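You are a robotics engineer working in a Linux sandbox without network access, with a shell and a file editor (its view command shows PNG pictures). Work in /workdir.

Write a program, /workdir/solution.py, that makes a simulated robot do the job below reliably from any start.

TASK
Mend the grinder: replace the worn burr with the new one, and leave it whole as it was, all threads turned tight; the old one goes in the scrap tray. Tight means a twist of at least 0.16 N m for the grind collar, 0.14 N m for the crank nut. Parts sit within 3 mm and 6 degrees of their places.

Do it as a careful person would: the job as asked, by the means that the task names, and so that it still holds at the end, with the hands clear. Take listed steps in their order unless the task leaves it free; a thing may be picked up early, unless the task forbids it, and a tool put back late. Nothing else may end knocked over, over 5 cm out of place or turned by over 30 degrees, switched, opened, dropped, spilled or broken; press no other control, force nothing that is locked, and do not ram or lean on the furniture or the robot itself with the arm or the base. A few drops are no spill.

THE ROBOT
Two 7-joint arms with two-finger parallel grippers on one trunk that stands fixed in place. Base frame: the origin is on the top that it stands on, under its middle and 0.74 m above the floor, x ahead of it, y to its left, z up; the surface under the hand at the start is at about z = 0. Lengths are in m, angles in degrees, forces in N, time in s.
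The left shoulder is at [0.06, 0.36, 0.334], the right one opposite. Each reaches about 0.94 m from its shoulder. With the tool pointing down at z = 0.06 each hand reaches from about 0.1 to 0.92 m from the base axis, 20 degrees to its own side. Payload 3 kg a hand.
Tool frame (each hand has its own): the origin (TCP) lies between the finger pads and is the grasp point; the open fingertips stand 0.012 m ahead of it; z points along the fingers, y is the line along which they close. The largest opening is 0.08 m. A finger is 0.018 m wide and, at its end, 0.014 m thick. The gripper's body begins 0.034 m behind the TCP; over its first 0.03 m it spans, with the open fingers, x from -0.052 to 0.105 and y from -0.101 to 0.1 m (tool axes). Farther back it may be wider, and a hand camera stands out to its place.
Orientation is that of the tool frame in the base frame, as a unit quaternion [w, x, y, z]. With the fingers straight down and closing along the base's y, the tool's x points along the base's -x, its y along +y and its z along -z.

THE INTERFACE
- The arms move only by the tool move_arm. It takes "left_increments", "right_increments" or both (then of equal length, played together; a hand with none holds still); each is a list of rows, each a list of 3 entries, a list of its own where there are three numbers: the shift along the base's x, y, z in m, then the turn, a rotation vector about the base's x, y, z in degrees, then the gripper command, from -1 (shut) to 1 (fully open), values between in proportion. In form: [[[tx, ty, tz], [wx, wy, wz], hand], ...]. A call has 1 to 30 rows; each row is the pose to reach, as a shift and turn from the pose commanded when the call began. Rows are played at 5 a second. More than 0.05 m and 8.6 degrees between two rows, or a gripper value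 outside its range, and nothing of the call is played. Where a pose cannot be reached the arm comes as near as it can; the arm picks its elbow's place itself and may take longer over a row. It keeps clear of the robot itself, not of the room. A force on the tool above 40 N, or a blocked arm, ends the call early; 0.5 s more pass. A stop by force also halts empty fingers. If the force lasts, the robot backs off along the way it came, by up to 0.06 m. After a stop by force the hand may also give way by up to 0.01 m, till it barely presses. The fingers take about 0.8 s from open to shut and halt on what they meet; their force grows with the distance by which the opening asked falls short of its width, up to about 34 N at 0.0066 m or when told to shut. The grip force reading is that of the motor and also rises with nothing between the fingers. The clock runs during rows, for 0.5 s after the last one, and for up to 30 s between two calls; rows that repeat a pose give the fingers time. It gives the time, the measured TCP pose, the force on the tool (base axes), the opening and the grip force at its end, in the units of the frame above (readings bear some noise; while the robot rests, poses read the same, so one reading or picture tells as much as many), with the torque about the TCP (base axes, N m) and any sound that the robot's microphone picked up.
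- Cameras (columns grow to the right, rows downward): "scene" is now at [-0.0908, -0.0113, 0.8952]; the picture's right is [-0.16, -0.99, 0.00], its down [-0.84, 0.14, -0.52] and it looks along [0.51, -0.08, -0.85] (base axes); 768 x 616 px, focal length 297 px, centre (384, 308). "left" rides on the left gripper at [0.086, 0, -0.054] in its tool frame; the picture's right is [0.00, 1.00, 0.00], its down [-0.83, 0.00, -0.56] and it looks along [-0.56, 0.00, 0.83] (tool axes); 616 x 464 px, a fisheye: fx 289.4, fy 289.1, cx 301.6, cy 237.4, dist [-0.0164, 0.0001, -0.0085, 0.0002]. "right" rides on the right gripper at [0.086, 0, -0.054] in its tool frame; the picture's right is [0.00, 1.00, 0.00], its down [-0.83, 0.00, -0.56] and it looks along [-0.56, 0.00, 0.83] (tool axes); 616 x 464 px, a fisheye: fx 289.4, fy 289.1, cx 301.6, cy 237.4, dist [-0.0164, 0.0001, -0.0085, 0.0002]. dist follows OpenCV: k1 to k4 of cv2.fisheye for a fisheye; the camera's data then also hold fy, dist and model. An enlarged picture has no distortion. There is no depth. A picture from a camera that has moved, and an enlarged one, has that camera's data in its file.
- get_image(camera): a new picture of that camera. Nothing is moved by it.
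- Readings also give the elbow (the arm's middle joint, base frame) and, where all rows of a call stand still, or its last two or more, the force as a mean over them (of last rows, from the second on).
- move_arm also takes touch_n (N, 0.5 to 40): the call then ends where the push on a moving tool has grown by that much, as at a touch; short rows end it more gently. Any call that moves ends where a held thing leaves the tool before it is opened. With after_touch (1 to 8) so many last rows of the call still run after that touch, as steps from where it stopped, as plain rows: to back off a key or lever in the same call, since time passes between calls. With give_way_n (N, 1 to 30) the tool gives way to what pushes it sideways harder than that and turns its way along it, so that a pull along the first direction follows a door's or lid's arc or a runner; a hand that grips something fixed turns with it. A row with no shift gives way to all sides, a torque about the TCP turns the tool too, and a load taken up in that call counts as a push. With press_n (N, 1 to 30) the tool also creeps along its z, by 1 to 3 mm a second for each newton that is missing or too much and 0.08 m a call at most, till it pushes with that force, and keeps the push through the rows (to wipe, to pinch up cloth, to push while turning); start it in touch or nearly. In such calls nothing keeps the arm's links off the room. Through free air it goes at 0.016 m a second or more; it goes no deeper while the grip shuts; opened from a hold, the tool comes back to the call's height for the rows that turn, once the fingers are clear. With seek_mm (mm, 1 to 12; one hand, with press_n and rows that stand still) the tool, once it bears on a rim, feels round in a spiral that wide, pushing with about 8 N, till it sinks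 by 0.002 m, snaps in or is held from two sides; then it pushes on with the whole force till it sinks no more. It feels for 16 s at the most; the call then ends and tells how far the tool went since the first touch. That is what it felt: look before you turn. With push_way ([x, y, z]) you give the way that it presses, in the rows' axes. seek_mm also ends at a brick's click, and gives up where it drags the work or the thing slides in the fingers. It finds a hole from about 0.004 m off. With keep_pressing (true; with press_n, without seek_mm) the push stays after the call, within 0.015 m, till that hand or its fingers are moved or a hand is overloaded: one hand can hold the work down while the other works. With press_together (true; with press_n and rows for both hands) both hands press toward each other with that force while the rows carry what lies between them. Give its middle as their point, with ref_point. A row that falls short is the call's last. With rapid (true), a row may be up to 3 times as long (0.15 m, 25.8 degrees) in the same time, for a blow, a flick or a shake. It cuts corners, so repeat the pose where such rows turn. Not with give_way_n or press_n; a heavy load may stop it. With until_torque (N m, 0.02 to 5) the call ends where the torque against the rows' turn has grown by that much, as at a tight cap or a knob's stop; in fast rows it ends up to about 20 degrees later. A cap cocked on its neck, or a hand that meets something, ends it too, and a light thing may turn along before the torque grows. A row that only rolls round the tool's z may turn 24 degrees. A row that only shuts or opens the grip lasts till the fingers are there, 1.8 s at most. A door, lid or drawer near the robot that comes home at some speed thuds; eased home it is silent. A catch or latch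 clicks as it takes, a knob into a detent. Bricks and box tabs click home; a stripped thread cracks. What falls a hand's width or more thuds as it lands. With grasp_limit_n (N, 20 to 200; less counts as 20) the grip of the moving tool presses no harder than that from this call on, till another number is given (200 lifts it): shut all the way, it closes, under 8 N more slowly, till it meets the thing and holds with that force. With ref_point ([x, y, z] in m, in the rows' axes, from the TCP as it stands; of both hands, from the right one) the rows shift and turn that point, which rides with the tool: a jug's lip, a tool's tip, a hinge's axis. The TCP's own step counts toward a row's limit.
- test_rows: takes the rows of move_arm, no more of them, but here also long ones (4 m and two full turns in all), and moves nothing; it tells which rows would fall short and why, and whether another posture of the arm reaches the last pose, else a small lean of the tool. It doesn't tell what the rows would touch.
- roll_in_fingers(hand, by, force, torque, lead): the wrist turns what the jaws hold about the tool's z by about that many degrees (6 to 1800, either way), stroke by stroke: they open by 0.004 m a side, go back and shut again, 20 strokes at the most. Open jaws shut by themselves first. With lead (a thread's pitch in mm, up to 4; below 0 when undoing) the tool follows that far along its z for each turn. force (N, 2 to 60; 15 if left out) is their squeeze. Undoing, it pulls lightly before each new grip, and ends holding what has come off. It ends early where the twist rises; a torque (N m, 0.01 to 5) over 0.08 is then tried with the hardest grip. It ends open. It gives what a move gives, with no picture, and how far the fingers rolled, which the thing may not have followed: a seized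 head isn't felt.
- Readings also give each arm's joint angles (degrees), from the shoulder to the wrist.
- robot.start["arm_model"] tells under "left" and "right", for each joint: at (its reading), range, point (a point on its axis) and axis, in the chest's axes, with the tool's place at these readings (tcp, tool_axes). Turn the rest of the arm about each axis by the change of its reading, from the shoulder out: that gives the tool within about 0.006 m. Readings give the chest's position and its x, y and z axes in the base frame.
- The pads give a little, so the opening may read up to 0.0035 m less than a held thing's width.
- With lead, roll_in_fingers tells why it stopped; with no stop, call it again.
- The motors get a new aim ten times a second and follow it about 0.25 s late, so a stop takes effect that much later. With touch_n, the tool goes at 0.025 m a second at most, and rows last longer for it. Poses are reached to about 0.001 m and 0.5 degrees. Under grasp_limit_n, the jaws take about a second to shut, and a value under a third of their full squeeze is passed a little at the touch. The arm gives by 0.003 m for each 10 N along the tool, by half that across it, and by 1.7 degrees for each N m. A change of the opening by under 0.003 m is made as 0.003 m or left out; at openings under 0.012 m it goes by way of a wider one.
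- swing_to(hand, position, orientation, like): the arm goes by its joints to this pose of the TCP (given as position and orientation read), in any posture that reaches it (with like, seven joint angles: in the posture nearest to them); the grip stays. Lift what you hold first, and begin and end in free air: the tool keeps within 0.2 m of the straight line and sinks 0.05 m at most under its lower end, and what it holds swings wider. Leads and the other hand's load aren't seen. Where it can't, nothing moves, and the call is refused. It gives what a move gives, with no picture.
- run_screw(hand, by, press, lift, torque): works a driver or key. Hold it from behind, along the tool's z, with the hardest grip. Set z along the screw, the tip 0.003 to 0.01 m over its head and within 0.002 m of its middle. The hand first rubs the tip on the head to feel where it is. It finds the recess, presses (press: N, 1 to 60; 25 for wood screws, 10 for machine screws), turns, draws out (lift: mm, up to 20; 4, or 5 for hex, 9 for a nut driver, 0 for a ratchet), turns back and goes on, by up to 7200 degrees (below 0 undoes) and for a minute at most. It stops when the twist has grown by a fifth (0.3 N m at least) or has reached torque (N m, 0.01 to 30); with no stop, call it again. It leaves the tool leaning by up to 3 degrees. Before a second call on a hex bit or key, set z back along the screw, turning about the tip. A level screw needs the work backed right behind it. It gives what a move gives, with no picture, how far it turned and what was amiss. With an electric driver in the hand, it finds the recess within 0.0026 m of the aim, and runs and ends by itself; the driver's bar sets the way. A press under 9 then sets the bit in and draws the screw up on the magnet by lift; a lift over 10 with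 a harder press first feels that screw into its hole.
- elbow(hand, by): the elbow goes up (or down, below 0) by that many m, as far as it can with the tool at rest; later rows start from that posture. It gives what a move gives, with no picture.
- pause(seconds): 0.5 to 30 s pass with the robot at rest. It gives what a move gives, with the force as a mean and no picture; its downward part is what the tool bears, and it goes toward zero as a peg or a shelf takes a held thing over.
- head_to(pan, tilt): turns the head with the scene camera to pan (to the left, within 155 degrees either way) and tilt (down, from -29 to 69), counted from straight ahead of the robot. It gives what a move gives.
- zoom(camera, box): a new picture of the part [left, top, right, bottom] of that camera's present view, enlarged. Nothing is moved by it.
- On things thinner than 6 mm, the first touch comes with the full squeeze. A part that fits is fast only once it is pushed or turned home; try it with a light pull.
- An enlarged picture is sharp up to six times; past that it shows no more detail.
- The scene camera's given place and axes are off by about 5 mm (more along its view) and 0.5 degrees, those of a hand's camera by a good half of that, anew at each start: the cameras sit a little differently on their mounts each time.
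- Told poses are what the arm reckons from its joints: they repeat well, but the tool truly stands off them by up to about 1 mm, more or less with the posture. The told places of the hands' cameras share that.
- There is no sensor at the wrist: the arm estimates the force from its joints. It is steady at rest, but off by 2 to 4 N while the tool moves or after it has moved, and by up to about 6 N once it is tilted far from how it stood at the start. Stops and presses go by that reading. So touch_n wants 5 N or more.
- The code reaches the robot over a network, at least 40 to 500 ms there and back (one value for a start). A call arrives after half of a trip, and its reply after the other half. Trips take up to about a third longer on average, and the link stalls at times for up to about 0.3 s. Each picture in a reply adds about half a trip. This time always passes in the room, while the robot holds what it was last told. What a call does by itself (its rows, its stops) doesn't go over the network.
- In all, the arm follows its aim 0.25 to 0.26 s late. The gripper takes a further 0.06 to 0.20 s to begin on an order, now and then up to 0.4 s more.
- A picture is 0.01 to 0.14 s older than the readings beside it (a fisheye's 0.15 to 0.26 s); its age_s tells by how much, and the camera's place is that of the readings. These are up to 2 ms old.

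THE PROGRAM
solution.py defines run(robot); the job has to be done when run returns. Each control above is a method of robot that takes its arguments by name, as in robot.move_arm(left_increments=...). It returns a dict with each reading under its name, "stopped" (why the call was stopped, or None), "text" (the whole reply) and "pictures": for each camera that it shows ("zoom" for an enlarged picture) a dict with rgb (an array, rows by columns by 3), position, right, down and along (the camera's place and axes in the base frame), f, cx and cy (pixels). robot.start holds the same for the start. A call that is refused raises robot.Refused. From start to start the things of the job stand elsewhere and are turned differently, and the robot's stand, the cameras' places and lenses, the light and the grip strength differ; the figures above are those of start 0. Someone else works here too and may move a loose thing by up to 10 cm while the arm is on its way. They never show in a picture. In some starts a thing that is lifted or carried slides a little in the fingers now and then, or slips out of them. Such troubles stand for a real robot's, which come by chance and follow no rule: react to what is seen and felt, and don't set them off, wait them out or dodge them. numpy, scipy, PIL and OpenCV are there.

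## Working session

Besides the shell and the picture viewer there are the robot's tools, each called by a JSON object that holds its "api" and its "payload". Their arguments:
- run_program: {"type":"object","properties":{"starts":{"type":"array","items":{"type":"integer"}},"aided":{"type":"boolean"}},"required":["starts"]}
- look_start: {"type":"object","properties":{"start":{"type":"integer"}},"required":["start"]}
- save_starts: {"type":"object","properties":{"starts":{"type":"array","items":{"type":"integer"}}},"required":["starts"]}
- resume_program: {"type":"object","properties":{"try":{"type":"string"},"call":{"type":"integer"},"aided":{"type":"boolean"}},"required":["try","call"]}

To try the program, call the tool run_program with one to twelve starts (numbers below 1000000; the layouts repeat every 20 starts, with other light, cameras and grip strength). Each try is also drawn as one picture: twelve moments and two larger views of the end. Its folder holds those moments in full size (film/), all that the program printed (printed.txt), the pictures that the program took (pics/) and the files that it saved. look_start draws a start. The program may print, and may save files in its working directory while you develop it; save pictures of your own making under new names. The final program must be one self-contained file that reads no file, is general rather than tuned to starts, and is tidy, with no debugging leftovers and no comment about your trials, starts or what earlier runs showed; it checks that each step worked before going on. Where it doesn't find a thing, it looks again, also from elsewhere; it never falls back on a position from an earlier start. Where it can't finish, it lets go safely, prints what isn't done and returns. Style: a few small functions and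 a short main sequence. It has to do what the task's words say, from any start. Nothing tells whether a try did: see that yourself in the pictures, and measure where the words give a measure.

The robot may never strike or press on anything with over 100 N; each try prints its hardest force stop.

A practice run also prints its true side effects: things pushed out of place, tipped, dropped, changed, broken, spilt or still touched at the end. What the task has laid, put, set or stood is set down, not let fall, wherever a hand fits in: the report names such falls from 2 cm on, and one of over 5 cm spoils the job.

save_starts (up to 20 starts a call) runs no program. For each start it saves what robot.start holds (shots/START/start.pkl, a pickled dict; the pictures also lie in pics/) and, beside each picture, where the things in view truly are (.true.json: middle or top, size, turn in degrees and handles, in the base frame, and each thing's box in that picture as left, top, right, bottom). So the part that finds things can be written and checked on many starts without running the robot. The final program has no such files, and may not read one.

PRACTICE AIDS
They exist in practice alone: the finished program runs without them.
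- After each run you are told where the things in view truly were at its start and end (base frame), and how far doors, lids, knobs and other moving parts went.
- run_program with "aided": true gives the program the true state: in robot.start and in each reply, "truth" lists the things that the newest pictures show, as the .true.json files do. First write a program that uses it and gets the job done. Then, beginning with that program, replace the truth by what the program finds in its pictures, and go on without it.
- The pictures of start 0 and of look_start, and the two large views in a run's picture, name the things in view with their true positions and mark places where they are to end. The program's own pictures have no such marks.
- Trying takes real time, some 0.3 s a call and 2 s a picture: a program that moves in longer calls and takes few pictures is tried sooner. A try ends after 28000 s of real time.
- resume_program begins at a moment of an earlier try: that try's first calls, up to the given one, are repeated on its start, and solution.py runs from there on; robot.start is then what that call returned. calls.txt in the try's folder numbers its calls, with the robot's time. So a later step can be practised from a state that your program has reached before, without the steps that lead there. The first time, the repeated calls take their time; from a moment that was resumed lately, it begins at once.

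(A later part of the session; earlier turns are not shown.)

{"api": "run_program", "payload": {"starts": [109,110,111,112,113,114,115,116,117,118,119,120], "aided": true}}

```text
start 109: the program ran to its end; ended at 1043 s after 569 calls; force stops 0; side effects: none; picture: runs/031_start109/film.png
truly, at the start (base frame, m): new burr middle [0.118, -0.193, 0.052], turned 59.0 degrees; hopper cover middle [0.37, -0.05, 0.155], turned -90.0 degrees; grinder crank middle [0.37, -0.088, 0.188], turned -90.0 degrees; grind collar middle [0.37, -0.05, 0.101], turned -90.0 degrees; copper hopper middle [0.37, -0.05, 0.131], turned -90.0 degrees; crank nut middle [0.37, -0.05, 0.189], turned -90.0 degrees; mill scrap top [0.505, 0.149, 0.004], turned -94.0 degrees; leaflet middle [0.564, -0.331, 0.133], turned -92.0 degrees
truly, at the end (base frame, m): hopper cover middle [0.37, -0.05, 0.155], turned -71.0 degrees; grinder crank middle [0.37, -0.088, 0.188], turned -91.0 degrees; grind collar middle [0.37, -0.05, 0.101], turned -23.0 degrees; copper hopper middle [0.37, -0.05, 0.131], turned -82.0 degrees; crank nut middle [0.37, -0.05, 0.189], turned 36.0 degrees; worn burr middle [0.506, 0.15, 0.056], turned -39.0 degrees; mill scrap top [0.505, 0.149, 0.004], turned -94.0 degrees; scrap tray middle [0.505, 0.149, 0.018], turned -94.0 degrees; leaflet middle [0.564, -0.331, 0.133], turned -92.0 degrees
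The grinder is mended.

start 110: the program ran to its end; ended at 926 s after 557 calls; force stops 0; side effects: none; picture: runs/031_start110/film.png
truly, at the start (base frame, m): new burr middle [0.359, 0.065, 0.052], turned -89.0 degrees; hopper cover middle [0.27, 0.05, 0.155], turned -90.0 degrees; grinder crank middle [0.27, 0.012, 0.188], turned -90.0 degrees; grind collar middle [0.27, 0.05, 0.101], turned -90.0 degrees; copper hopper middle [0.27, 0.05, 0.131], turned -90.0 degrees; crank nut middle [0.27, 0.05, 0.189], turned -90.0 degrees; mill scrap top [0.371, 0.292, 0.004], turned -78.0 degrees; leaflet middle [0.505, -0.241, 0.133], turned -76.0 degrees; scrap tray middle [0.371, 0.292, 0.018], turned -78.0 degrees
truly, at the end (base frame, m): new burr middle [0.27, 0.05, 0.128], turned -30.0 degrees; hopper cover middle [0.27, 0.05, 0.155], turned -70.0 degrees; grinder crank middle [0.27, 0.012, 0.188], turned -90.0 degrees; grind collar middle [0.27, 0.05, 0.101], turned -14.0 degrees; copper hopper middle [0.27, 0.05, 0.131], turned -79.0 degrees; crank nut middle [0.27, 0.05, 0.189], turned -127.0 degrees; worn burr middle [0.372, 0.293, 0.056], turned 167.0 degrees; mill scrap top [0.371, 0.292, 0.004], turned -78.0 degrees; scrap tray middle [0.371, 0.292, 0.018], turned -78.0 degrees
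The grinder is mended.

start 111: the program ran to its end; ended at 1297 s after 710 calls; force stops 0; side effects: none; picture: runs/031_start111/film.png
truly, at the start (base frame, m): new burr middle [0.339, 0.004, 0.052], turned 167.0 degrees; hopper cover middle [0.27, -0.05, 0.155], turned -90.0 degrees; grinder crank middle [0.27, -0.088, 0.188], turned -90.0 degrees; grind collar middle [0.27, -0.05, 0.101], turned -90.0 degrees; copper hopper middle [0.27, -0.05, 0.131], turned -90.0 degrees; crank nut middle [0.27, -0.05, 0.189], turned -90.0 degrees; mill scrap top [0.322, 0.268, 0.004], turned -80.0 degrees; leaflet middle [0.54, -0.382, 0.133], turned -92.0 degrees
truly, at the end (base frame, m): new burr middle [0.27, -0.05, 0.128], turned -151.0 degrees; hopper cover middle [0.27, -0.05, 0.155], turned -88.0 degrees; grinder crank middle [0.27, -0.088, 0.188], turned -91.0 degrees; grind collar middle [0.27, -0.05, 0.101], turned -33.0 degrees; copper hopper middle [0.27, -0.05, 0.131], turned -87.0 degrees; crank nut middle [0.27, -0.05, 0.189], turned -81.0 degrees; worn burr middle [0.322, 0.269, 0.056], turned 162.0 degrees; mill scrap top [0.322, 0.268, 0.004], turned -80.0 degrees
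<e held thing left the tool> <e held thing left the tool> <there is no free way> The grinder is mended.

start 112: the program ran to its end; ended at 993 s after 587 calls; force stops 0; side effects: none; picture: runs/031_start112/film.png
truly, at the start (base frame, m): new burr middle [0.28, -0.087, 0.052], turned -126.0 degrees; hopper cover middle [0.42, -0.05, 0.155], turned -90.0 degrees; grinder crank middle [0.42, -0.088, 0.188], turned -90.0 degrees; grind collar middle [0.42, -0.05, 0.101], turned -90.0 degrees; copper hopper middle [0.42, -0.05, 0.131], turned -90.0 degrees; crank nut middle [0.42, -0.05, 0.189], turned -90.0 degrees; worn burr middle [0.42, -0.05, 0.128], turned -90.0 degrees; mill scrap top [0.368, 0.233, 0.004], turned -82.0 degrees; leaflet middle [0.6, -0.373, 0.133], turned -99.0 degrees
truly, at the end (base frame, m): new burr middle [0.42, -0.05, 0.128], turned -89.0 degrees; hopper cover middle [0.42, -0.05, 0.155], turned -20.0 degrees; grinder crank middle [0.421, -0.088, 0.188], turned -90.0 degrees; grind collar middle [0.42, -0.05, 0.101], turned -16.0 degrees; copper hopper middle [0.42, -0.05, 0.131], turned -94.0 degrees; crank nut middle [0.42, -0.05, 0.189], turned -78.0 degrees; worn burr middle [0.367, 0.231, 0.056], turned 160.0 degrees; mill scrap top [0.368, 0.233, 0.004], turned -82.0 degrees; scrap tray middle [0.368, 0.233, 0.018], turned -82.0 degrees
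The grinder is mended.

start 113: the program ran to its end; ended at 414 s after 234 calls; force stops 0; side effects: none; picture: runs/031_start113/film.png
truly, at the start (base frame, m): new burr middle [0.301, -0.226, 0.052], turned 144.0 degrees; hopper cover middle [0.32, -0.1, 0.155], turned -90.0 degrees; grinder crank middle [0.32, -0.138, 0.188], turned -90.0 degrees; grind collar middle [0.32, -0.1, 0.101], turned -90.0 degrees; copper hopper middle [0.32, -0.1, 0.131], turned -90.0 degrees; crank nut middle [0.32, -0.1, 0.189], turned -90.0 degrees; mill scrap top [0.45, 0.061, 0.004], turned -102.0 degrees; leaflet middle [0.501, -0.396, 0.133], turned -96.0 degrees
truly, at the end (base frame, m): new burr middle [0.301, -0.226, 0.052], turned 144.0 degrees; grinding ring middle [0.32, -0.1, 0.091], turned -90.0 degrees; hopper cover middle [0.216, 0.033, 0.01], turned -92.0 degrees; grinder crank middle [0.203, 0.194, 0.021], turned -168.0 degrees; grind collar middle [0.121, -0.576, 0.017], turned 135.0 degrees; copper hopper middle [0.24, -0.503, 0.021], turned 121.0 degrees; crank nut middle [0.239, 0.106, 0.008], turned 162.0 degrees; worn burr middle [0.32, -0.1, 0.128], turned -90.0 degrees; mill scrap top [0.45, 0.061, 0.004], turned -102.0 degrees
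<there is no free way> <there is no free way> <there is no free way> <there is no free way> <there is no free way> <there is no free way> <there is no free way> <there is no free way> Not done: take off the grinding ring, put the worn burr in t

start 114: the program ran to its end; ended at 834 s after 558 calls; force stops 0; side effects: none; picture: runs/031_start114/film.png
truly, at the start (base frame, m): new burr middle [0.417, -0.034, 0.052], turned -172.0 degrees; hopper cover middle [0.32, -0.05, 0.155], turned -90.0 degrees; grinder crank middle [0.32, -0.088, 0.188], turned -90.0 degrees; grind collar middle [0.32, -0.05, 0.101], turned -90.0 degrees; copper hopper middle [0.32, -0.05, 0.131], turned -90.0 degrees; crank nut middle [0.32, -0.05, 0.189], turned -90.0 degrees; mill scrap top [0.446, 0.17, 0.004], turned -61.0 degrees; leaflet middle [0.503, -0.431, 0.133], turned -89.0 degrees
truly, at the end (base frame, m): new burr middle [0.32, -0.05, 0.128], turned -90.0 degrees; hopper cover middle [0.32, -0.05, 0.155], turned -127.0 degrees; grinder crank middle [0.32, -0.088, 0.188], turned -90.0 degrees; grind collar middle [0.32, -0.05, 0.101], turned 27.0 degrees; copper hopper middle [0.32, -0.05, 0.131], turned -95.0 degrees; crank nut middle [0.32, -0.05, 0.189], turned 41.0 degrees; worn burr middle [0.445, 0.171, 0.056], turned -20.0 degrees; mill scrap top [0.446, 0.17, 0.004], turned -61.0 degrees; scrap tray middle [0.446, 0.17, 0.018], turned -61.0 degrees
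<e held thing left the tool> The grinder is mended.

start 115: the program ran to its end; ended at 922 s after 599 calls; force stops 0; side effects: none; picture: runs/031_start115/film.png
truly, at the start (base frame, m): new burr middle [0.273, 0.008, 0.052], turned 136.0 degrees; hopper cover middle [0.27, -0.1, 0.155], turned -90.0 degrees; grinder crank middle [0.27, -0.138, 0.188], turned -90.0 degrees; grind collar middle [0.27, -0.1, 0.101], turned -90.0 degrees; copper hopper middle [0.27, -0.1, 0.131], turned -90.0 degrees; crank nut middle [0.27, -0.1, 0.189], turned -90.0 degrees; mill scrap top [0.161, 0.146, 0.004], turned -123.0 degrees; leaflet middle [0.453, -0.446, 0.133], turned -90.0 degrees
truly, at the end (base frame, m): new burr middle [0.27, -0.1, 0.128], turned 150.0 degrees; hopper cover middle [0.27, -0.1, 0.155], turned -93.0 degrees; grinder crank middle [0.27, -0.138, 0.188], turned -91.0 degrees; grind collar middle [0.27, -0.1, 0.101], turned -3.0 degrees; copper hopper middle [0.27, -0.1, 0.131], turned -81.0 degrees; crank nut middle [0.27, -0.1, 0.189], turned 56.0 degrees; worn burr middle [0.162, 0.148, 0.056], turned -148.0 degrees; mill scrap top [0.161, 0.146, 0.004], turned -123.0 degrees; scrap tray middle [0.161, 0.146, 0.018], turned -123.0 degrees
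The grinder is mended.

start 116: the program ran to its end; ended at 1077 s after 665 calls; force stops 0; side effects: none; picture: runs/031_start116/film.png
truly, at the start (base frame, m): new burr middle [0.339, -0.052, 0.052], turned -130.0 degrees; hopper cover middle [0.27, 0.0, 0.155], turned -90.0 degrees; grinder crank middle [0.27, -0.038, 0.188], turned -90.0 degrees; grind collar middle [0.27, 0.0, 0.101], turned -90.0 degrees; copper hopper middle [0.27, 0.0, 0.131], turned -90.0 degrees; crank nut middle [0.27, 0.0, 0.189], turned -90.0 degrees; mill scrap top [0.199, 0.232, 0.004], turned -111.0 degrees; leaflet middle [0.422, -0.331, 0.133], turned -87.0 degrees
truly, at the end (base frame, m): new burr middle [0.27, 0.0, 0.128], turned 150.0 degrees; hopper cover middle [0.27, 0.0, 0.155], turned -93.0 degrees; grinder crank middle [0.27, -0.038, 0.189], turned -90.0 degrees; grind collar middle [0.27, 0.0, 0.101], turned -99.0 degrees; copper hopper middle [0.27, 0.0, 0.131], turned -83.0 degrees; crank nut middle [0.27, 0.0, 0.189], turned 137.0 degrees; worn burr middle [0.199, 0.233, 0.056], turned -169.0 degrees; mill scrap top [0.199, 0.232, 0.004], turned -111.0 degrees; scrap tray middle [0.199, 0.232, 0.018], turned -111.0 degrees; leaflet middle [0.422, -0.331, 0.133], turned -87.0 degrees
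<e held thing left the tool> <there is no free way> The grinder is mended.

start 117: the program ran to its end; ended at 918 s after 564 calls; force stops 0; side effects: none; picture: runs/031_start117/film.png
truly, at the start (base frame, m): new burr middle [0.548, -0.069, 0.052], turned -104.0 degrees; hopper cover middle [0.42, -0.1, 0.155], turned -90.0 degrees; grinder crank middle [0.42, -0.138, 0.188], turned -90.0 degrees; grind collar middle [0.42, -0.1, 0.101], turned -90.0 degrees; copper hopper middle [0.42, -0.1, 0.131], turned -90.0 degrees; crank nut middle [0.42, -0.1, 0.189], turned -90.0 degrees; mill scrap top [0.513, 0.117, 0.004], turned -87.0 degrees; leaflet middle [0.569, -0.471, 0.133], turned -103.0 degrees; scrap tray middle [0.513, 0.117, 0.018], turned -87.0 degrees
truly, at the end (base frame, m): new burr middle [0.42, -0.1, 0.128], turned -90.0 degrees; hopper cover middle [0.42, -0.1, 0.155], turned -86.0 degrees; grinder crank middle [0.42, -0.138, 0.188], turned -91.0 degrees; grind collar middle [0.42, -0.1, 0.101], turned -23.0 degrees; copper hopper middle [0.42, -0.1, 0.131], turned -93.0 degrees; crank nut middle [0.42, -0.1, 0.189], turned 52.0 degrees; worn burr middle [0.514, 0.119, 0.056], turned -50.0 degrees; mill scrap top [0.513, 0.117, 0.004], turned -87.0 degrees; scrap tray middle [0.513, 0.117, 0.018], turned -87.0 degrees
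<e held thing left the tool> The grinder is mended.

start 118: the program ran to its end; ended at 994 s after 564 calls; force stops 0; side effects: none; picture: runs/031_start118/film.png
truly, at the start (base frame, m): new burr middle [0.286, -0.362, 0.052], turned 56.0 degrees; hopper cover middle [0.32, -0.05, 0.155], turned -90.0 degrees; grinder crank middle [0.32, -0.088, 0.188], turned -90.0 degrees; grind collar middle [0.32, -0.05, 0.101], turned -90.0 degrees; copper hopper middle [0.32, -0.05, 0.131], turned -90.0 degrees; crank nut middle [0.32, -0.05, 0.189], turned -90.0 degrees; worn burr middle [0.32, -0.05, 0.128], turned -90.0 degrees; mill scrap top [0.343, 0.283, 0.004], turned -119.0 degrees; leaflet middle [0.523, -0.351, 0.133], turned -72.0 degrees
truly, at the end (base frame, m): new burr middle [0.32, -0.05, 0.128], turned -150.0 degrees; hopper cover middle [0.32, -0.05, 0.155], turned -92.0 degrees; grinder crank middle [0.32, -0.088, 0.188], turned -90.0 degrees; grind collar middle [0.32, -0.05, 0.101], turned -23.0 degrees; copper hopper middle [0.32, -0.05, 0.131], turned -93.0 degrees; crank nut middle [0.32, -0.05, 0.189], turned 53.0 degrees; worn burr middle [0.343, 0.286, 0.056], turned 168.0 degrees; mill scrap top [0.343, 0.283, 0.004], turned -119.0 degrees
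The grinder is mended.

start 119: the program ran to its end; ended at 1353 s after 1075 calls; force stops 0; side effects: none; picture: runs/031_start119/film.png
truly, at the start (base frame, m): new burr middle [0.122, -0.244, 0.052], turned -70.0 degrees; hopper cover middle [0.32, -0.1, 0.155], turned -90.0 degrees; grinder crank middle [0.32, -0.138, 0.188], turned -90.0 degrees; grind collar middle [0.32, -0.1, 0.101], turned -90.0 degrees; copper hopper middle [0.32, -0.1, 0.131], turned -90.0 degrees; crank nut middle [0.32, -0.1, 0.189], turned -90.0 degrees; mill scrap top [0.303, 0.104, 0.004], turned -68.0 degrees; leaflet middle [0.521, -0.461, 0.133], turned -69.0 degrees
truly, at the end (base frame, m): new burr middle [0.453, -0.089, 0.052], turned -57.0 degrees; grinding ring middle [0.121, -0.576, 0.015], turned 146.0 degrees; hopper cover middle [0.501, 0.081, 0.01], turned -115.0 degrees; grinder crank middle [0.59, -0.026, 0.021], turned -64.0 degrees; grind collar middle [0.263, -0.576, 0.017], turned 179.0 degrees; copper hopper middle [0.263, -0.454, 0.021], turned 135.0 degrees; crank nut middle [0.501, -0.041, 0.008], turned -116.0 degrees; worn burr middle [0.305, 0.103, 0.056], turned -110.0 degrees; mill scrap top [0.303, 0.104, 0.004], turned -68.0 degrees; scrap tray middle [0.303, 0.104, 0.018], turned -68.0 degrees
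<e held thing left the tool> <t to be found on the table> <is not between the fingers> <is not between the fingers> <is not between the fingers> <t to be found on the table> <is not between the fingers> <t to be found on the table> Not done: fit the new burr, fit the grinding ring, fit the g

start 120: the program ran to its end; ended at 967 s after 584 calls; force stops 0; side effects: none; picture: runs/031_start120/film.png
truly, at the start (base frame, m): new burr middle [0.276, -0.24, 0.052], turned -50.0 degrees; hopper cover middle [0.37, -0.1, 0.155], turned -90.0 degrees; grinder crank middle [0.37, -0.138, 0.188], turned -90.0 degrees; grind collar middle [0.37, -0.1, 0.101], turned -90.0 degrees; copper hopper middle [0.37, -0.1, 0.131], turned -90.0 degrees; crank nut middle [0.37, -0.1, 0.189], turned -90.0 degrees; mill scrap top [0.287, 0.09, 0.004], turned -90.0 degrees; leaflet middle [0.593, -0.372, 0.133], turned -109.0 degrees
truly, at the end (base frame, m): new burr middle [0.37, -0.1, 0.128], turned 31.0 degrees; hopper cover middle [0.37, -0.1, 0.155], turned -90.0 degrees; grinder crank middle [0.371, -0.138, 0.188], turned -89.0 degrees; grind collar middle [0.37, -0.1, 0.101], turned -20.0 degrees; copper hopper middle [0.37, -0.1, 0.131], turned -85.0 degrees; crank nut middle [0.37, -0.1, 0.189], turned 22.0 degrees; worn burr middle [0.289, 0.09, 0.056], turned -110.0 degrees; mill scrap top [0.287, 0.09, 0.004], turned -90.0 degrees; scrap tray middle [0.287, 0.09, 0.018], turned -90.0 degrees; leaflet middle [0.593, -0.372, 0.133], turned -109.0 degrees
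<is not between the fingers> The grinder is mended.
```

```bash
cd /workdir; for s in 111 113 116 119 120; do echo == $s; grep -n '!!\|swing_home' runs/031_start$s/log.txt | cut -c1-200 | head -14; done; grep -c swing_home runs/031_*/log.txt
```

```text
== 111
75: 479.6 c224 !! remove grinding ring stopped in row 5 (right hand): the held thing left the tool; the commanded pose is now the measured one [ 0.2699 -0.0499  0.2439] [90.1364 44.5357]
211: 992.4 c525 !! mount crank nut stopped in row 2 (right hand): the held thing left the tool; the commanded pose is now the measured one [0.4537 0.032  0.0653] [60.0014  0.0992]
243:1078.1 c581 >> swing_home 
267:1117.7 c619 !! mount crank nut there is no free way [ 0.2868 -0.5116  0.0656] [-10.   0.]
== 113
73: 382.4 c217 !! grasp grinding ring there is no free way [ 0.1208 -0.5754  0.0807] [-74.4537  45.    ]
74: 382.4 c217 !! remove grinding ring there is no free way [ 0.1208 -0.5754  0.0807] [-74.4537  45.    ]
78: 386.2 c219 !! grasp grinding ring there is no free way [ 0.1207 -0.5755  0.0804] [-74.5946  45.0492]
79: 386.2 c219 !! remove grinding ring there is no free way [ 0.1207 -0.5755  0.0804] [-74.5946  45.0492]
83: 389.9 c221 !! grasp grinding ring there is no free way [ 0.1207 -0.5754  0.0804] [-74.5946  45.0492]
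84: 389.9 c221 !! remove grinding ring there is no free way [ 0.1207 -0.5754  0.0804] [-74.5946  45.0492]
88: 393.6 c223 !! grasp grinding ring there is no free way [ 0.1207 -0.5754  0.0804] [-74.5946  45.0492]
89: 393.6 c223 !! remove grinding ring there is no free way [ 0.1207 -0.5754  0.0804] [-74.5946  45.0492]
93: 397.2 c225 !! grasp grinding ring there is no free way [ 0.1207 -0.5755  0.0804] [-74.5946  45.0492]
94: 397.2 c225 !! remove grinding ring there is no free way [ 0.1207 -0.5755  0.0804] [-74.5946  45.0492]
98: 400.9 c227 !! grasp grinding ring there is no free way [ 0.1207 -0.5754  0.0804] [-74.5946  45.0492]
99: 400.9 c227 !! remove grinding ring there is no free way [ 0.1207 -0.5754  0.0804] [-74.5946  45.0492]
103: 404.6 c229 !! grasp grinding ring there is no free way [ 0.1207 -0.5754  0.0804] [-74.5946  45.0492]
104: 404.6 c229 !! remove grinding ring there is no free way [ 0.1207 -0.5754  0.0804] [-74.5946  45.0492]
== 116
75: 458.6 c237 !! remove grinding ring stopped in row 5 (right hand): the held thing left the tool; the commanded pose is now the measured one [ 0.2693 -0.0008  0.2429] [89.7269 44.7168]
152: 672.5 c410 !! confirm grind collar Spot([ 167.6 -551.4    0. ] ypr[ 139.9    0.  -110.1] 0.00) the grind collar is not there [ 0.1677 -0.5518  0.0796] [-40.  45.]
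170: 698.9 c442 !! mount grind collar there is no free way [ 0.0723 -0.5356  0.0801] [-80.  45.]
== 119
105: 557.1 c304 !! insert new burr stopped in row 2 (right hand): the held thing left the tool; the commanded pose is now the measured one [ 0.3198 -0.0999  0.2427] [98.0456 45.1207]
106: 557.1 c304 !! mount new burr stopped in row 2 (right hand): the held thing left the tool; the commanded pose is now the measured one [ 0.3198 -0.0999  0.2427] [98.0456 45.1207]
124: 598.1 c337 !! confirm new burr Spot([453.3 -89.2   0. ] ypr[-126.    0.  -63.] 0.00) the new burr is not there [ 0.4528 -0.0891  0.1491] [50. 45.]
147: 623.0 c364 !! confirm new burr Spot([452.  -89.7   0. ] ypr[0. 0. 0.] 0.48) the new burr is not there [ 0.4514 -0.0902  0.1491] [50. 45.]
164: 645.1 c387 !! confirm new burr Spot([451.9 -89.9   0. ] ypr[0. 0. 0.] 0.36) the new burr is not there [ 0.4515 -0.0903  0.1493] [50. 45.]
184: 676.5 c417 !! confirm new burr Spot([453.7 -91.4   0. ] ypr[0. 0. 0.] 0.52) the new burr is not there [ 0.4542 -0.0915  0.1484] [50. 45.]
238: 762.1 c502 !! confirm new burr Spot([ 616.4 -389.3   14.4] ypr[112.  94. -68.] 0.41) the new burr is not there [ 0.6066 -0.3968  0.3539] [110.  20.]
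239: 762.1 c502 !! locate new burr the new burr is not to be found on the table [ 0.6066 -0.3968  0.3539] [110.  20.]
240: 762.1 c502 !! mount new burr the new burr is not to be found on the table [ 0.6066 -0.3968  0.3539] [110.  20.]
246: 781.1 c511 !! grasp new burr the new burr is not between the fingers [ 0.3203 -0.1004  0.1642] [90. 45.]
247: 781.1 c511 !! remove new burr the new burr is not between the fingers [ 0.3203 -0.1004  0.1642] [90. 45.]
248: 781.1 c511 !! mount new burr the new burr is not between the fingers [ 0.3203 -0.1004  0.1642] [90. 45.]
293: 834.2 c570 !! grasp new burr the new burr is not between the fingers [ 0.4964 -0.0527  0.088 ] [60. 45.]
294: 834.2 c570 !! mount new burr the new burr is not between the fingers [ 0.4964 -0.0527  0.088 ] [60. 45.]
== 120
156: 706.7 c402 !! grasp hopper the hopper is not between the fingers [ 0.1435 -0.1875  0.031 ] [60. 45.]
157: 706.7 c402 !! mount hopper the hopper is not between the fingers [ 0.1435 -0.1875  0.031 ] [60. 45.]
runs/031_start109/log.txt:0
runs/031_start110/log.txt:0
runs/031_start111/log.txt:1
runs/031_start112/log.txt:0
runs/031_start113/log.txt:0
runs/031_start114/log.txt:0
runs/031_start115/log.txt:0
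runs/031_start116/log.txt:0
runs/031_start117/log.txt:0
runs/031_start118/log.txt:1
runs/031_start119/log.txt:0
runs/031_start120/log.txt:0
```

```bash
cd /workdir && tail -42 runs/031_start113/log.txt | cut -c1-230 | head -34
```

```text
 382.4 c217 >> grasp grinding ring
 382.4 c217 !! grasp grinding ring there is no free way [ 0.1208 -0.5754  0.0807] [-74.4537  45.    ]
 382.4 c217 !! remove grinding ring there is no free way [ 0.1208 -0.5754  0.0807] [-74.4537  45.    ]
 382.4 c217 >> free_hand 
 386.2 c219 >> remove grinding ring
 386.2 c219 >> grasp grinding ring
 386.2 c219 !! grasp grinding ring there is no free way [ 0.1207 -0.5755  0.0804] [-74.5946  45.0492]
 386.2 c219 !! remove grinding ring there is no free way [ 0.1207 -0.5755  0.0804] [-74.5946  45.0492]
 386.2 c219 >> free_hand 
 389.9 c221 >> remove grinding ring
 389.9 c221 >> grasp grinding ring
 389.9 c221 !! grasp grinding ring there is no free way [ 0.1207 -0.5754  0.0804] [-74.5946  45.0492]
 389.9 c221 !! remove grinding ring there is no free way [ 0.1207 -0.5754  0.0804] [-74.5946  45.0492]
 389.9 c221 >> free_hand 
 393.6 c223 >> remove grinding ring
 393.6 c223 >> grasp grinding ring
 393.6 c223 !! grasp grinding ring there is no free way [ 0.1207 -0.5754  0.0804] [-74.5946  45.0492]
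 393.6 c223 !! remove grinding ring there is no free way [ 0.1207 -0.5754  0.0804] [-74.5946  45.0492]
 393.6 c223 >> free_hand 
 397.2 c225 >> remove grinding ring
 397.2 c225 >> grasp grinding ring
 397.2 c225 !! grasp grinding ring there is no free way [ 0.1207 -0.5755  0.0804] [-74.5946  45.0492]
 397.2 c225 !! remove grinding ring there is no free way [ 0.1207 -0.5755  0.0804] [-74.5946  45.0492]
 397.2 c225 >> free_hand 
 400.9 c227 >> remove grinding ring
 400.9 c227 >> grasp grinding ring
 400.9 c227 !! grasp grinding ring there is no free way [ 0.1207 -0.5754  0.0804] [-74.5946  45.0492]
 400.9 c227 !! remove grinding ring there is no free way [ 0.1207 -0.5754  0.0804] [-74.5946  45.0492]
 400.9 c227 >> free_hand 
 404.6 c229 >> remove grinding ring
 404.6 c229 >> grasp grinding ring
 404.6 c229 !! grasp grinding ring there is no free way [ 0.1207 -0.5754  0.0804] [-74.5946  45.0492]
 404.6 c229 !! remove grinding ring there is no free way [ 0.1207 -0.5754  0.0804] [-74.5946  45.0492]
 404.6 c229 >> free_hand 
```

```bash
cd /workdir && sed -n 1,72p runs/031_start113/log.txt | grep -v ' pic \| move ' | cut -c1-200; cat dev/fake.py
```

```text
   0.0 c0 >> survey 
   8.6 c6    read_scene  -> (0.722 Spot([312.8 -92.3   0. ] ypr[0. 0. 0.] 0.81) Spot([440.3  67.2   0. ] ypr[78.  0.  0.] 0.54) Spot([ 501.6 -388.9    0. ] ypr[-6.  0.  0.] 0.35)) [2.5s] 
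  15.5 c9      elbow [-0.0592, -0.396, 0.636] [26.9, -36.2, 15.0, 134.3, 8.9, 81.1, 57.7] 
  45.3 c47    calibrate [0.3192, -0.0999, 0.181] -> [0.3198, -0.1001, 0.181] [0.2s] 
  52.1 c53    find crank Spot([ 319.8 -100.1  168. ] ypr[0. 0. 0.] 0.00) 0.003 180 -> Spot([ 320.  -100.1  168. ] ypr[-90.   0.   0.] 0.52) [0.8s] TRUE [[0.32, -0.138, 0.188], -90.0, 3, [0.164, 0.213]
  52.1 c53 >> locate new burr
  52.1 c55    choose 0.08 0.02 -> [0.3, -0.1, 0.37, 80.0, 20.0] [0.1s] 
  58.3 c62    strays [[306.0, -245.0]]
  58.3 c64    recognise new burr [0.3057, -0.2447, 0.0] -> Spot([ 299.2 -226.7    0. ] ypr[0. 0. 0.] 0.25) [0.0s] TRUE [[0.301, -0.226, 0.052], 144.0, 0, [0.0, 0.104]]
  58.3 c66    choose 0.036 0.012 -> [0.3249, -0.1961, 0.254, 50.0, 20.0] [0.1s] 
  63.7 c73    find new burr Spot([ 299.2 -226.7    0. ] ypr[0. 0. 0.] 0.25) 0.02 30 -> Spot([ 300. -227.    0.] ypr[23.5  0.   0. ] 0.48) [0.4s] TRUE [[0.301, -0.226, 0.052], 144.0, 0, [0.0, 0.104]]
  63.7 c73    confirm new burr Spot([ 299.2 -226.7    0. ] ypr[0. 0. 0.] 0.25) -> Spot([ 300. -227.    0.] ypr[23.5  0.   0. ] 0.48) [0.5s] 
  63.7 c73 >> remove crank nut
  63.7 c73 >> grasp crank nut
  72.6 c80 >> unscrew crank nut
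 157.1 c105 >> park 
 157.1 c105    landing  -> (0.0155 0) [0.0s] 
 157.1 c107    choose 0.044 0.025 -> [0.239, 0.1054, 0.0155, 88.9576, 0.0] [1.0s] 
 172.2 c116 >> remove crank
 172.2 c116 >> grasp crank
 183.4 c125 >> park 
 183.4 c125    landing  -> (0.0165 45) [0.0s] 
 183.4 c127    choose 0.0435 0.025 -> [0.239, 0.2027, 0.0165, 12.3493, 45.0] [1.7s] 
 197.7 c136 >> remove hopper cover
 197.7 c136 >> grasp hopper cover
 211.4 c145 >> park 
 211.4 c145    landing  -> (0.0205 0) [0.0s] 
 211.4 c147    choose 0.077 0.025 -> [0.2152, 0.0324, 0.0205, 88.4173, 0.0] [0.7s] 
 223.9 c156 >> remove hopper
 223.9 c156 >> grasp hopper
 237.0 c165 >> park 
 237.0 c165    landing  -> (0.031 45) [0.0s] 
 237.0 c167    choose 0.078 0.025 -> [0.239, -0.5027, 0.031, -58.5552, 45.0] [1.0s] 
 252.3 c176 >> remove grind collar
 252.3 c176 >> grasp grind collar
 266.6 c183 >> unscrew grind collar
 365.8 c206 >> park 
 365.8 c206    landing  -> (0.03 45) [0.0s] 
 365.8 c208    choose 0.078 0.025 -> [0.12, -0.5757, 0.03, -74.4537, 45.0] [1.1s] 
 382.4 c217 >> remove grinding ring
 382.4 c217 >> grasp grinding ring
# offline planner harness
from lib import *
import kin
class FakeArm:
    def __init__(s): s.pose=HOME.copy(); s.gap=0.08; s.joints=np.zeros(7); s.tests=0
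    def reaches(s,corners):
        s.tests+=1
        for p in corners:
            w=wrist_of(p); d=np.linalg.norm(w-SHOULDER); roll=p[3]-bearing(p[:3]-SHOULDER)
            if d>0.712 or d<0.21 or np.hypot(*w[:2])<0.13 or not -115<roll<205 or apart(w,SHOULDER*[1,-1,1])<0.2: return False
        return True
def scene(n):
    T={t['name']:t for f in glob.glob('/workdir/shots/%d/pics/*.true.json'%n)+glob.glob('/workdir/shots/%d/*.true.json'%n) for t in (lambda j:j if isinstance(j,list) else j.get('things',j.get('truth',[])))(json.load(open(f)))}
    job=Job.__new__(Job); job.arm=FakeArm(); job.held=None; job.upset=False; job.barred=[]
    job.axis=np.array(T['hopper cover']['centre'])*[1,1,0]; job.wall=job.axis[0]+0.42; job.crank_yaw=-90
    tr=T['mill scrap']; job.tray=Spot(np.array(tr.get('centre',tr.get('top')))*[1,1,0],turn_of(tr['yaw']))
    lf=T['leaflet']
    job.fixtures=ROBOT_FEET+placed(LEAFLET_ROOM,Spot(np.array(lf['centre'])*[1,1,0],turn_of(lf['yaw']+90)))+placed(GRINDER_ROOM,Spot(job.axis))
    job.spots={p:job.seat(p) for p in STACK+[WORN]}; job.spots[NEW]=Spot(np.array(T['new burr']['centre'])*[1,1,0])
    def set_down(pose):
        job.spots[job.held]=job.carried(pose); job.held=None; job.arm.pose=raised(pose,0.05)
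    job.set_down=set_down
    return job
def hold(job,part,pose):
    spot=job.spots.pop(part); inv=tool_turn(pose).inv()
    job.held=part; job.grip=Spot(inv.apply(spot.place-pose[:3]),inv*spot.turn); job.arm.pose=at_height(pose,0.23) if job.over_post(pose) else raised(pose,0.05)
def resting(part,xy,yaw,rest):
    t=turn_of(yaw,*rest); lo,hi=bounds(part.body,Spot(np.zeros(3),t)); return Spot(np.r_[xy[:2]-(lo+hi)[:2]/2,-lo[2]],t)
def settle(part,spot):
    best=max((resting(part,middle_of(part,spot),y,r) for r in part.rests for y in range(0,360,5)),key=lambda s:s.turn.apply([0,0,1])@spot.turn.apply([0,0,1])+(s.turn.apply([1,0,0])@spot.turn.apply([1,0,0]) if part is CRANK else 0))
    return best
```

```bash
cd /workdir && sed -n 94,190p runs/031_start119/log.txt | cut -c1-250 | grep -v ' move '
```

```text
 524.4 c277 >> locate new burr
 524.4 c279    choose 0.036 0.012 -> [0.1421, -0.2105, 0.184, 60.0, 45.0] [0.1s] 
 534.2 c286      pic 25 get_image tcp [ 0.142  -0.21    0.1838] mount [-0.0039 -0.0405 -0.0972]
 534.2 c287      pic 26 zoom tcp [ 0.142  -0.21    0.1838] mount [-0.0039 -0.0405 -0.0972]
 534.2 c287    find new burr Spot([ 122.1 -245.2    0. ] ypr[-4.5  0.   0. ] 0.50) 0.02 30 -> Spot([ 121.8 -245.2    0. ] ypr[-8.5  0.   0. ] 0.53) [0.4s] TRUE [[0.122, -0.244, 0.052], -70.0, 0, [0.0, 0.104]]
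 534.2 c287    confirm new burr Spot([ 122.1 -245.2    0. ] ypr[-4.5  0.   0. ] 0.50) -> Spot([ 121.8 -245.2    0. ] ypr[-8.5  0.   0. ] 0.53) [0.4s] 
 534.2 c287 >> grasp new burr
 534.2 c289    choose 0.036 0.012 -> [0.1218, -0.2452, 0.088, 60.0, 45.0] [0.2s] 
 554.3 c303 >> insert new burr
 557.1 c304 !! insert new burr stopped in row 2 (right hand): the held thing left the tool; the commanded pose is now the measured one [ 0.3198 -0.0999  0.2427] [98.0456 45.1207]
 557.1 c304 !! mount new burr stopped in row 2 (right hand): the held thing left the tool; the commanded pose is now the measured one [ 0.3198 -0.0999  0.2427] [98.0456 45.1207]
 557.1 c304 >> free_hand 
 562.0 c306 >> mount new burr
 562.0 c306 >> remove new burr
 562.0 c306 >> grasp new burr
 575.5 c315 >> park 
 575.5 c315    landing  -> (0.088 45) [0.0s] 
 575.5 c317    choose 0.036 0.025 -> [0.4533, -0.0892, 0.088, 54.5475, 45.0] [0.8s] 
 592.0 c326 >> locate new burr
 592.0 c328    choose 0.036 0.012 -> [0.4533, -0.0892, 0.149, 50.0, 45.0] [0.0s] 
 598.1 c334      pic 27 get_image tcp [ 0.4528 -0.0891  0.1491] mount [-0.0039 -0.0405 -0.0972]
 598.1 c335      pic 28 zoom tcp [ 0.4528 -0.0891  0.1491] mount [-0.0039 -0.0405 -0.0972]
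 598.1 c335    recognise new burr [0.4533, -0.0892, 0.0] -> Spot([ 445.  -129.4   14.4] ypr[-136.   94.   44.] 0.19) [0.4s] TRUE [[0.453, -0.089, 0.052], -57.0, 0, [0.0, 0.104]]
 598.1 c336      pic 29 get_image tcp [ 0.4528 -0.0891  0.1491] mount [-0.0039 -0.0405 -0.0972]
 598.1 c337      pic 30 zoom tcp [ 0.4528 -0.0891  0.1491] mount [-0.0039 -0.0405 -0.0972]
 598.1 c337    find new burr Spot([ 445.  -129.4   14.4] ypr[-136.   94.   44.] 0.19) 0.02 30 -> Spot([ 457.7 -118.2   14.4] ypr[-135.   94.   45.] 0.16) [0.6s] TRUE [[0.453, -0.089, 0.052], -57.0, 0, [0.0, 0.104]]
 598.1 c337 !! confirm new burr Spot([453.3 -89.2   0. ] ypr[-126.    0.  -63.] 0.00) the new burr is not there [ 0.4528 -0.0891  0.1491] [50. 45.]
 598.1 c339    choose 0.08 0.02 -> [0.45, -0.1, 0.37, 40.0, 20.0] [0.1s] 
 609.3 c345      pic 31 get_image tcp [ 0.4494 -0.0995  0.37  ] mount [-0.0039 -0.0405 -0.0972]
 609.3 c345    strays [[200.0, -401.0], [638.0, -410.0], [465.0, -76.0]]
 609.3 c346      pic 32 get_image tcp [ 0.4494 -0.0995  0.37  ] mount [-0.0039 -0.0405 -0.0972]
 609.3 c347      pic 33 zoom tcp [ 0.4494 -0.0995  0.37  ] mount [-0.0039 -0.0405 -0.0972]
 609.3 c347    recognise new burr [0.4653, -0.0759, 0.0] -> Spot([452.  -89.7   0. ] ypr[0. 0. 0.] 0.48) [0.3s] TRUE [[0.453, -0.089, 0.052], -57.0, 0, [0.0, 0.104]]
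 609.3 c348      pic 34 get_image tcp [ 0.4494 -0.0995  0.37  ] mount [-0.0039 -0.0405 -0.0972]
 609.3 c349      pic 35 zoom tcp [ 0.4494 -0.0995  0.37  ] mount [-0.0039 -0.0405 -0.0972]
 609.3 c349    recognise new burr [0.3039, 0.1036, 0.0] -> Spot([302.8 105.5   0. ] ypr[0. 0. 0.] 0.58) [0.5s] TRUE [[0.453, -0.089, 0.052], -57.0, 0, [0.0, 0.104]]
 609.3 c350      pic 36 get_image tcp [ 0.4494 -0.0995  0.37  ] mount [-0.0039 -0.0405 -0.0972]
 609.3 c351      pic 37 zoom tcp [ 0.4494 -0.0995  0.37  ] mount [-0.0039 -0.0405 -0.0972]
 609.3 c351    recognise new burr [0.1999, -0.4011, 0.0] -> Spot([ 242.5 -431.2   14.4] ypr[-46.  94. 134.] 0.25) [0.4s] TRUE [[0.453, -0.089, 0.052], -57.0, 0, [0.0, 0.104]]
 609.3 c352      pic 38 get_image tcp [ 0.4494 -0.0995  0.37  ] mount [-0.0039 -0.0405 -0.0972]
 609.3 c353      pic 39 zoom tcp [ 0.4494 -0.0995  0.37  ] mount [-0.0039 -0.0405 -0.0972]
 609.3 c353    recognise new burr [0.6382, -0.4096, 0.0] -> Spot([ 616.4 -389.3   14.4] ypr[112.  94. -68.] 0.41) [0.3s] TRUE [[0.453, -0.089, 0.052], -57.0, 0, [0.0, 0.104]]
 609.3 c355    choose 0.036 0.012 -> [0.452, -0.0897, 0.149, 50.0, 45.0] [0.0s] 
 623.0 c361      pic 40 get_image tcp [ 0.4514 -0.0902  0.1491] mount [-0.0039 -0.0405 -0.0972]
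 623.0 c362      pic 41 zoom tcp [ 0.4514 -0.0902  0.1491] mount [-0.0039 -0.0405 -0.0972]
 623.0 c362    recognise new burr [0.452, -0.0897, 0.0] -> Spot([ 453.6 -124.    14.4] ypr[-134.   94.   46.] 0.19) [0.4s] TRUE [[0.453, -0.089, 0.052], -57.0, 0, [0.0, 0.104]]
 623.0 c363      pic 42 get_image tcp [ 0.4514 -0.0902  0.1491] mount [-0.0039 -0.0405 -0.0972]
 623.0 c364      pic 43 zoom tcp [ 0.4514 -0.0902  0.1491] mount [-0.0039 -0.0405 -0.0972]
 623.0 c364    find new burr Spot([ 453.6 -124.    14.4] ypr[-134.   94.   46.] 0.19) 0.02 30 -> Spot([ 456.7 -119.6   14.4] ypr[-134.5   94.    45.5] 0.16) [0.6s] TRUE [[0.453, -0.089, 0.052], -57.0, 0, [0.0, 0.104]]
 623.0 c364 !! confirm new burr Spot([452.  -89.7   0. ] ypr[0. 0. 0.] 0.48) the new burr is not there [ 0.4514 -0.0902  0.1491] [50. 45.]
 623.0 c366    choose 0.08 0.02 -> [0.5, 0.0, 0.37, 40.0, 20.0] [0.1s] 
 633.8 c372      pic 44 get_image tcp [ 0.5    -0.0003  0.37  ] mount [-0.0039 -0.0405 -0.0972]
 633.8 c372    strays [[453.0, -100.0]]
 633.8 c373      pic 45 get_image tcp [ 0.5    -0.0003  0.37  ] mount [-0.0039 -0.0405 -0.0972]
 633.8 c374      pic 46 zoom tcp [ 0.5    -0.0003  0.37  ] mount [-0.0039 -0.0405 -0.0972]
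 633.8 c374    recognise new burr [0.4528, -0.0998, 0.0] -> Spot([451.9 -89.9   0. ] ypr[0. 0. 0.] 0.36) [0.4s] TRUE [[0.453, -0.089, 0.052], -57.0, 0, [0.0, 0.104]]
 633.8 c375      pic 47 get_image tcp [ 0.5    -0.0003  0.37  ] mount [-0.0039 -0.0405 -0.0972]
 633.8 c376      pic 48 zoom tcp [ 0.5    -0.0003  0.37  ] mount [-0.0039 -0.0405 -0.0972]
 633.8 c376    recognise new burr [0.3039, 0.1036, 0.0] -> Spot([301.5 105.2   0. ] ypr[0. 0. 0.] 0.57) [0.5s] TRUE [[0.453, -0.089, 0.052], -57.0, 0, [0.0, 0.104]]
 633.8 c378    choose 0.036 0.012 -> [0.4519, -0.0899, 0.149, 50.0, 45.0] [0.0s] 
 645.1 c384      pic 49 get_image tcp [ 0.4515 -0.0903  0.1493] mount [-0.0039 -0.0405 -0.0972]
 645.1 c385      pic 50 zoom tcp [ 0.4515 -0.0903  0.1493] mount [-0.0039 -0.0405 -0.0972]
 645.1 c385    recognise new burr [0.4519, -0.0899, 0.0] -> Spot([ 453.8 -124.5   14.4] ypr[-134.   94.   46.] 0.19) [0.3s] TRUE [[0.453, -0.089, 0.052], -57.0, 0, [0.0, 0.104]]
 645.1 c386      pic 51 get_image tcp [ 0.4515 -0.0903  0.1493] mount [-0.0039 -0.0405 -0.0972]
 645.1 c387      pic 52 zoom tcp [ 0.4515 -0.0903  0.1493] mount [-0.0039 -0.0405 -0.0972]
 645.1 c387    find new burr Spot([ 453.8 -124.5   14.4] ypr[-134.   94.   46.] 0.19) 0.02 30 -> Spot([ 457.  -119.8   14.4] ypr[-135.   94.   45.] 0.18) [0.5s] TRUE [[0.453, -0.089, 0.052], -57.0, 0, [0.0, 0.104]]
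 645.1 c387 !! confirm new burr Spot([451.9 -89.9   0. ] ypr[0. 0. 0.] 0.36) the new burr is not there [ 0.4515 -0.0903  0.1493] [50. 45.]
 645.1 c389    choose 0.08 0.02 -> [0.5, -0.3, 0.37, 40.0, 20.0] [0.1s] 
 657.9 c395      pic 53 get_image tcp [ 0.5008 -0.3006  0.37  ] mount [-0.0039 -0.0405 -0.0972]
 657.9 c395    strays []
 657.9 c397    choose 0.08 0.02 -> [0.2, 0.0, 0.37, 40.0, 20.0] [0.1s] 
 665.1 c402      pic 54 get_image tcp [ 0.1999 -0.      0.3704] mount [-0.0039 -0.0405 -0.0972]
 665.1 c402    strays [[448.0, -99.0], [-124.0, 16.0]]
 665.1 c403      pic 55 get_image tcp [ 0.1999 -0.      0.3704] mount [-0.0039 -0.0405 -0.0972]
 665.1 c404      pic 56 zoom tcp [ 0.1999 -0.      0.3704] mount [-0.0039 -0.0405 -0.0972]
 665.1 c404    recognise new burr [0.3039, 0.1036, 0.0] -> Spot([306.4 104.    0. ] ypr[0. 0. 0.] 0.60) [0.4s] TRUE [[0.453, -0.089, 0.052], -57.0, 0, [0.0, 0.104]]
 665.1 c405      pic 57 get_image tcp [ 0.1999 -0.      0.3704] mount [-0.0039 -0.0405 -0.0972]
 665.1 c406      pic 58 zoom tcp [ 0.1999 -0.      0.3704] mount [-0.0039 -0.0405 -0.0972]
 665.1 c406    recognise new burr [0.4479, -0.0994, 0.0] -> Spot([453.7 -91.4   0. ] ypr[0. 0. 0.] 0.52) [0.3s] TRUE [[0.453, -0.089, 0.052], -57.0, 0, [0.0, 0.104]]
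 665.1 c408    choose 0.036 0.012 -> [0.4537, -0.0914, 0.149, 50.0, 45.0] [0.0s] 
 676.5 c414      pic 59 get_image tcp [ 0.4542 -0.0915  0.1484] mount [-0.0039 -0.0405 -0.0972]
 676.5 c415      pic 60 zoom tcp [ 0.4542 -0.0915  0.1484] mount [-0.0039 -0.0405 -0.0972]
 676.5 c415    recognise new burr [0.4537, -0.0914, 0.0] -> Spot([ 459.3 -121.6   14.4] ypr[-134.   94.   46.] 0.22) [0.4s] TRUE [[0.453, -0.089, 0.052], -57.0, 0, [0.0, 0.104]]
 676.5 c416      pic 61 get_image tcp [ 0.4542 -0.0915  0.1484] mount [-0.0039 -0.0405 -0.0972]
 676.5 c417      pic 62 zoom tcp [ 0.4542 -0.0915  0.1484] mount [-0.0039 -0.0405 -0.0972]
 676.5 c417    find new burr Spot([ 459.3 -121.6   14.4] ypr[-134.   94.   46.] 0.22) 0.02 30 -> Spot([ 459.4 -120.5   14.4] ypr[-135.   94.   45.] 0.18) [0.5s] TRUE [[0.453, -0.089, 0.052], -57.0, 0, [0.0, 0.104]]
 676.5 c417 !! confirm new burr Spot([453.7 -91.4   0. ] ypr[0. 0. 0.] 0.52) the new burr is not there [ 0.4542 -0.0915  0.1484] [50. 45.]
 676.5 c419    choose 0.08 0.02 -> [0.2, -0.3, 0.37, 40.0, 20.0] [0.1s] 
 687.9 c425      pic 63 get_image tcp [ 0.2004 -0.2999  0.3696] mount [-0.0039 -0.0405 -0.0972]
 687.9 c425    strays []
 687.9 c427    choose 0.08 0.02 -> [0.45, 0.25, 0.37, 200.0, 20.0] [0.1s] 
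 697.2 c432      pic 64 get_image tcp [0.4495 0.2502 0.3699] mount [-0.0039 -0.0405 -0.0972]
 697.2 c433      pic 65 zoom tcp [0.4495 0.2502 0.3699] mount [-0.0039 -0.0405 -0.0972]
```

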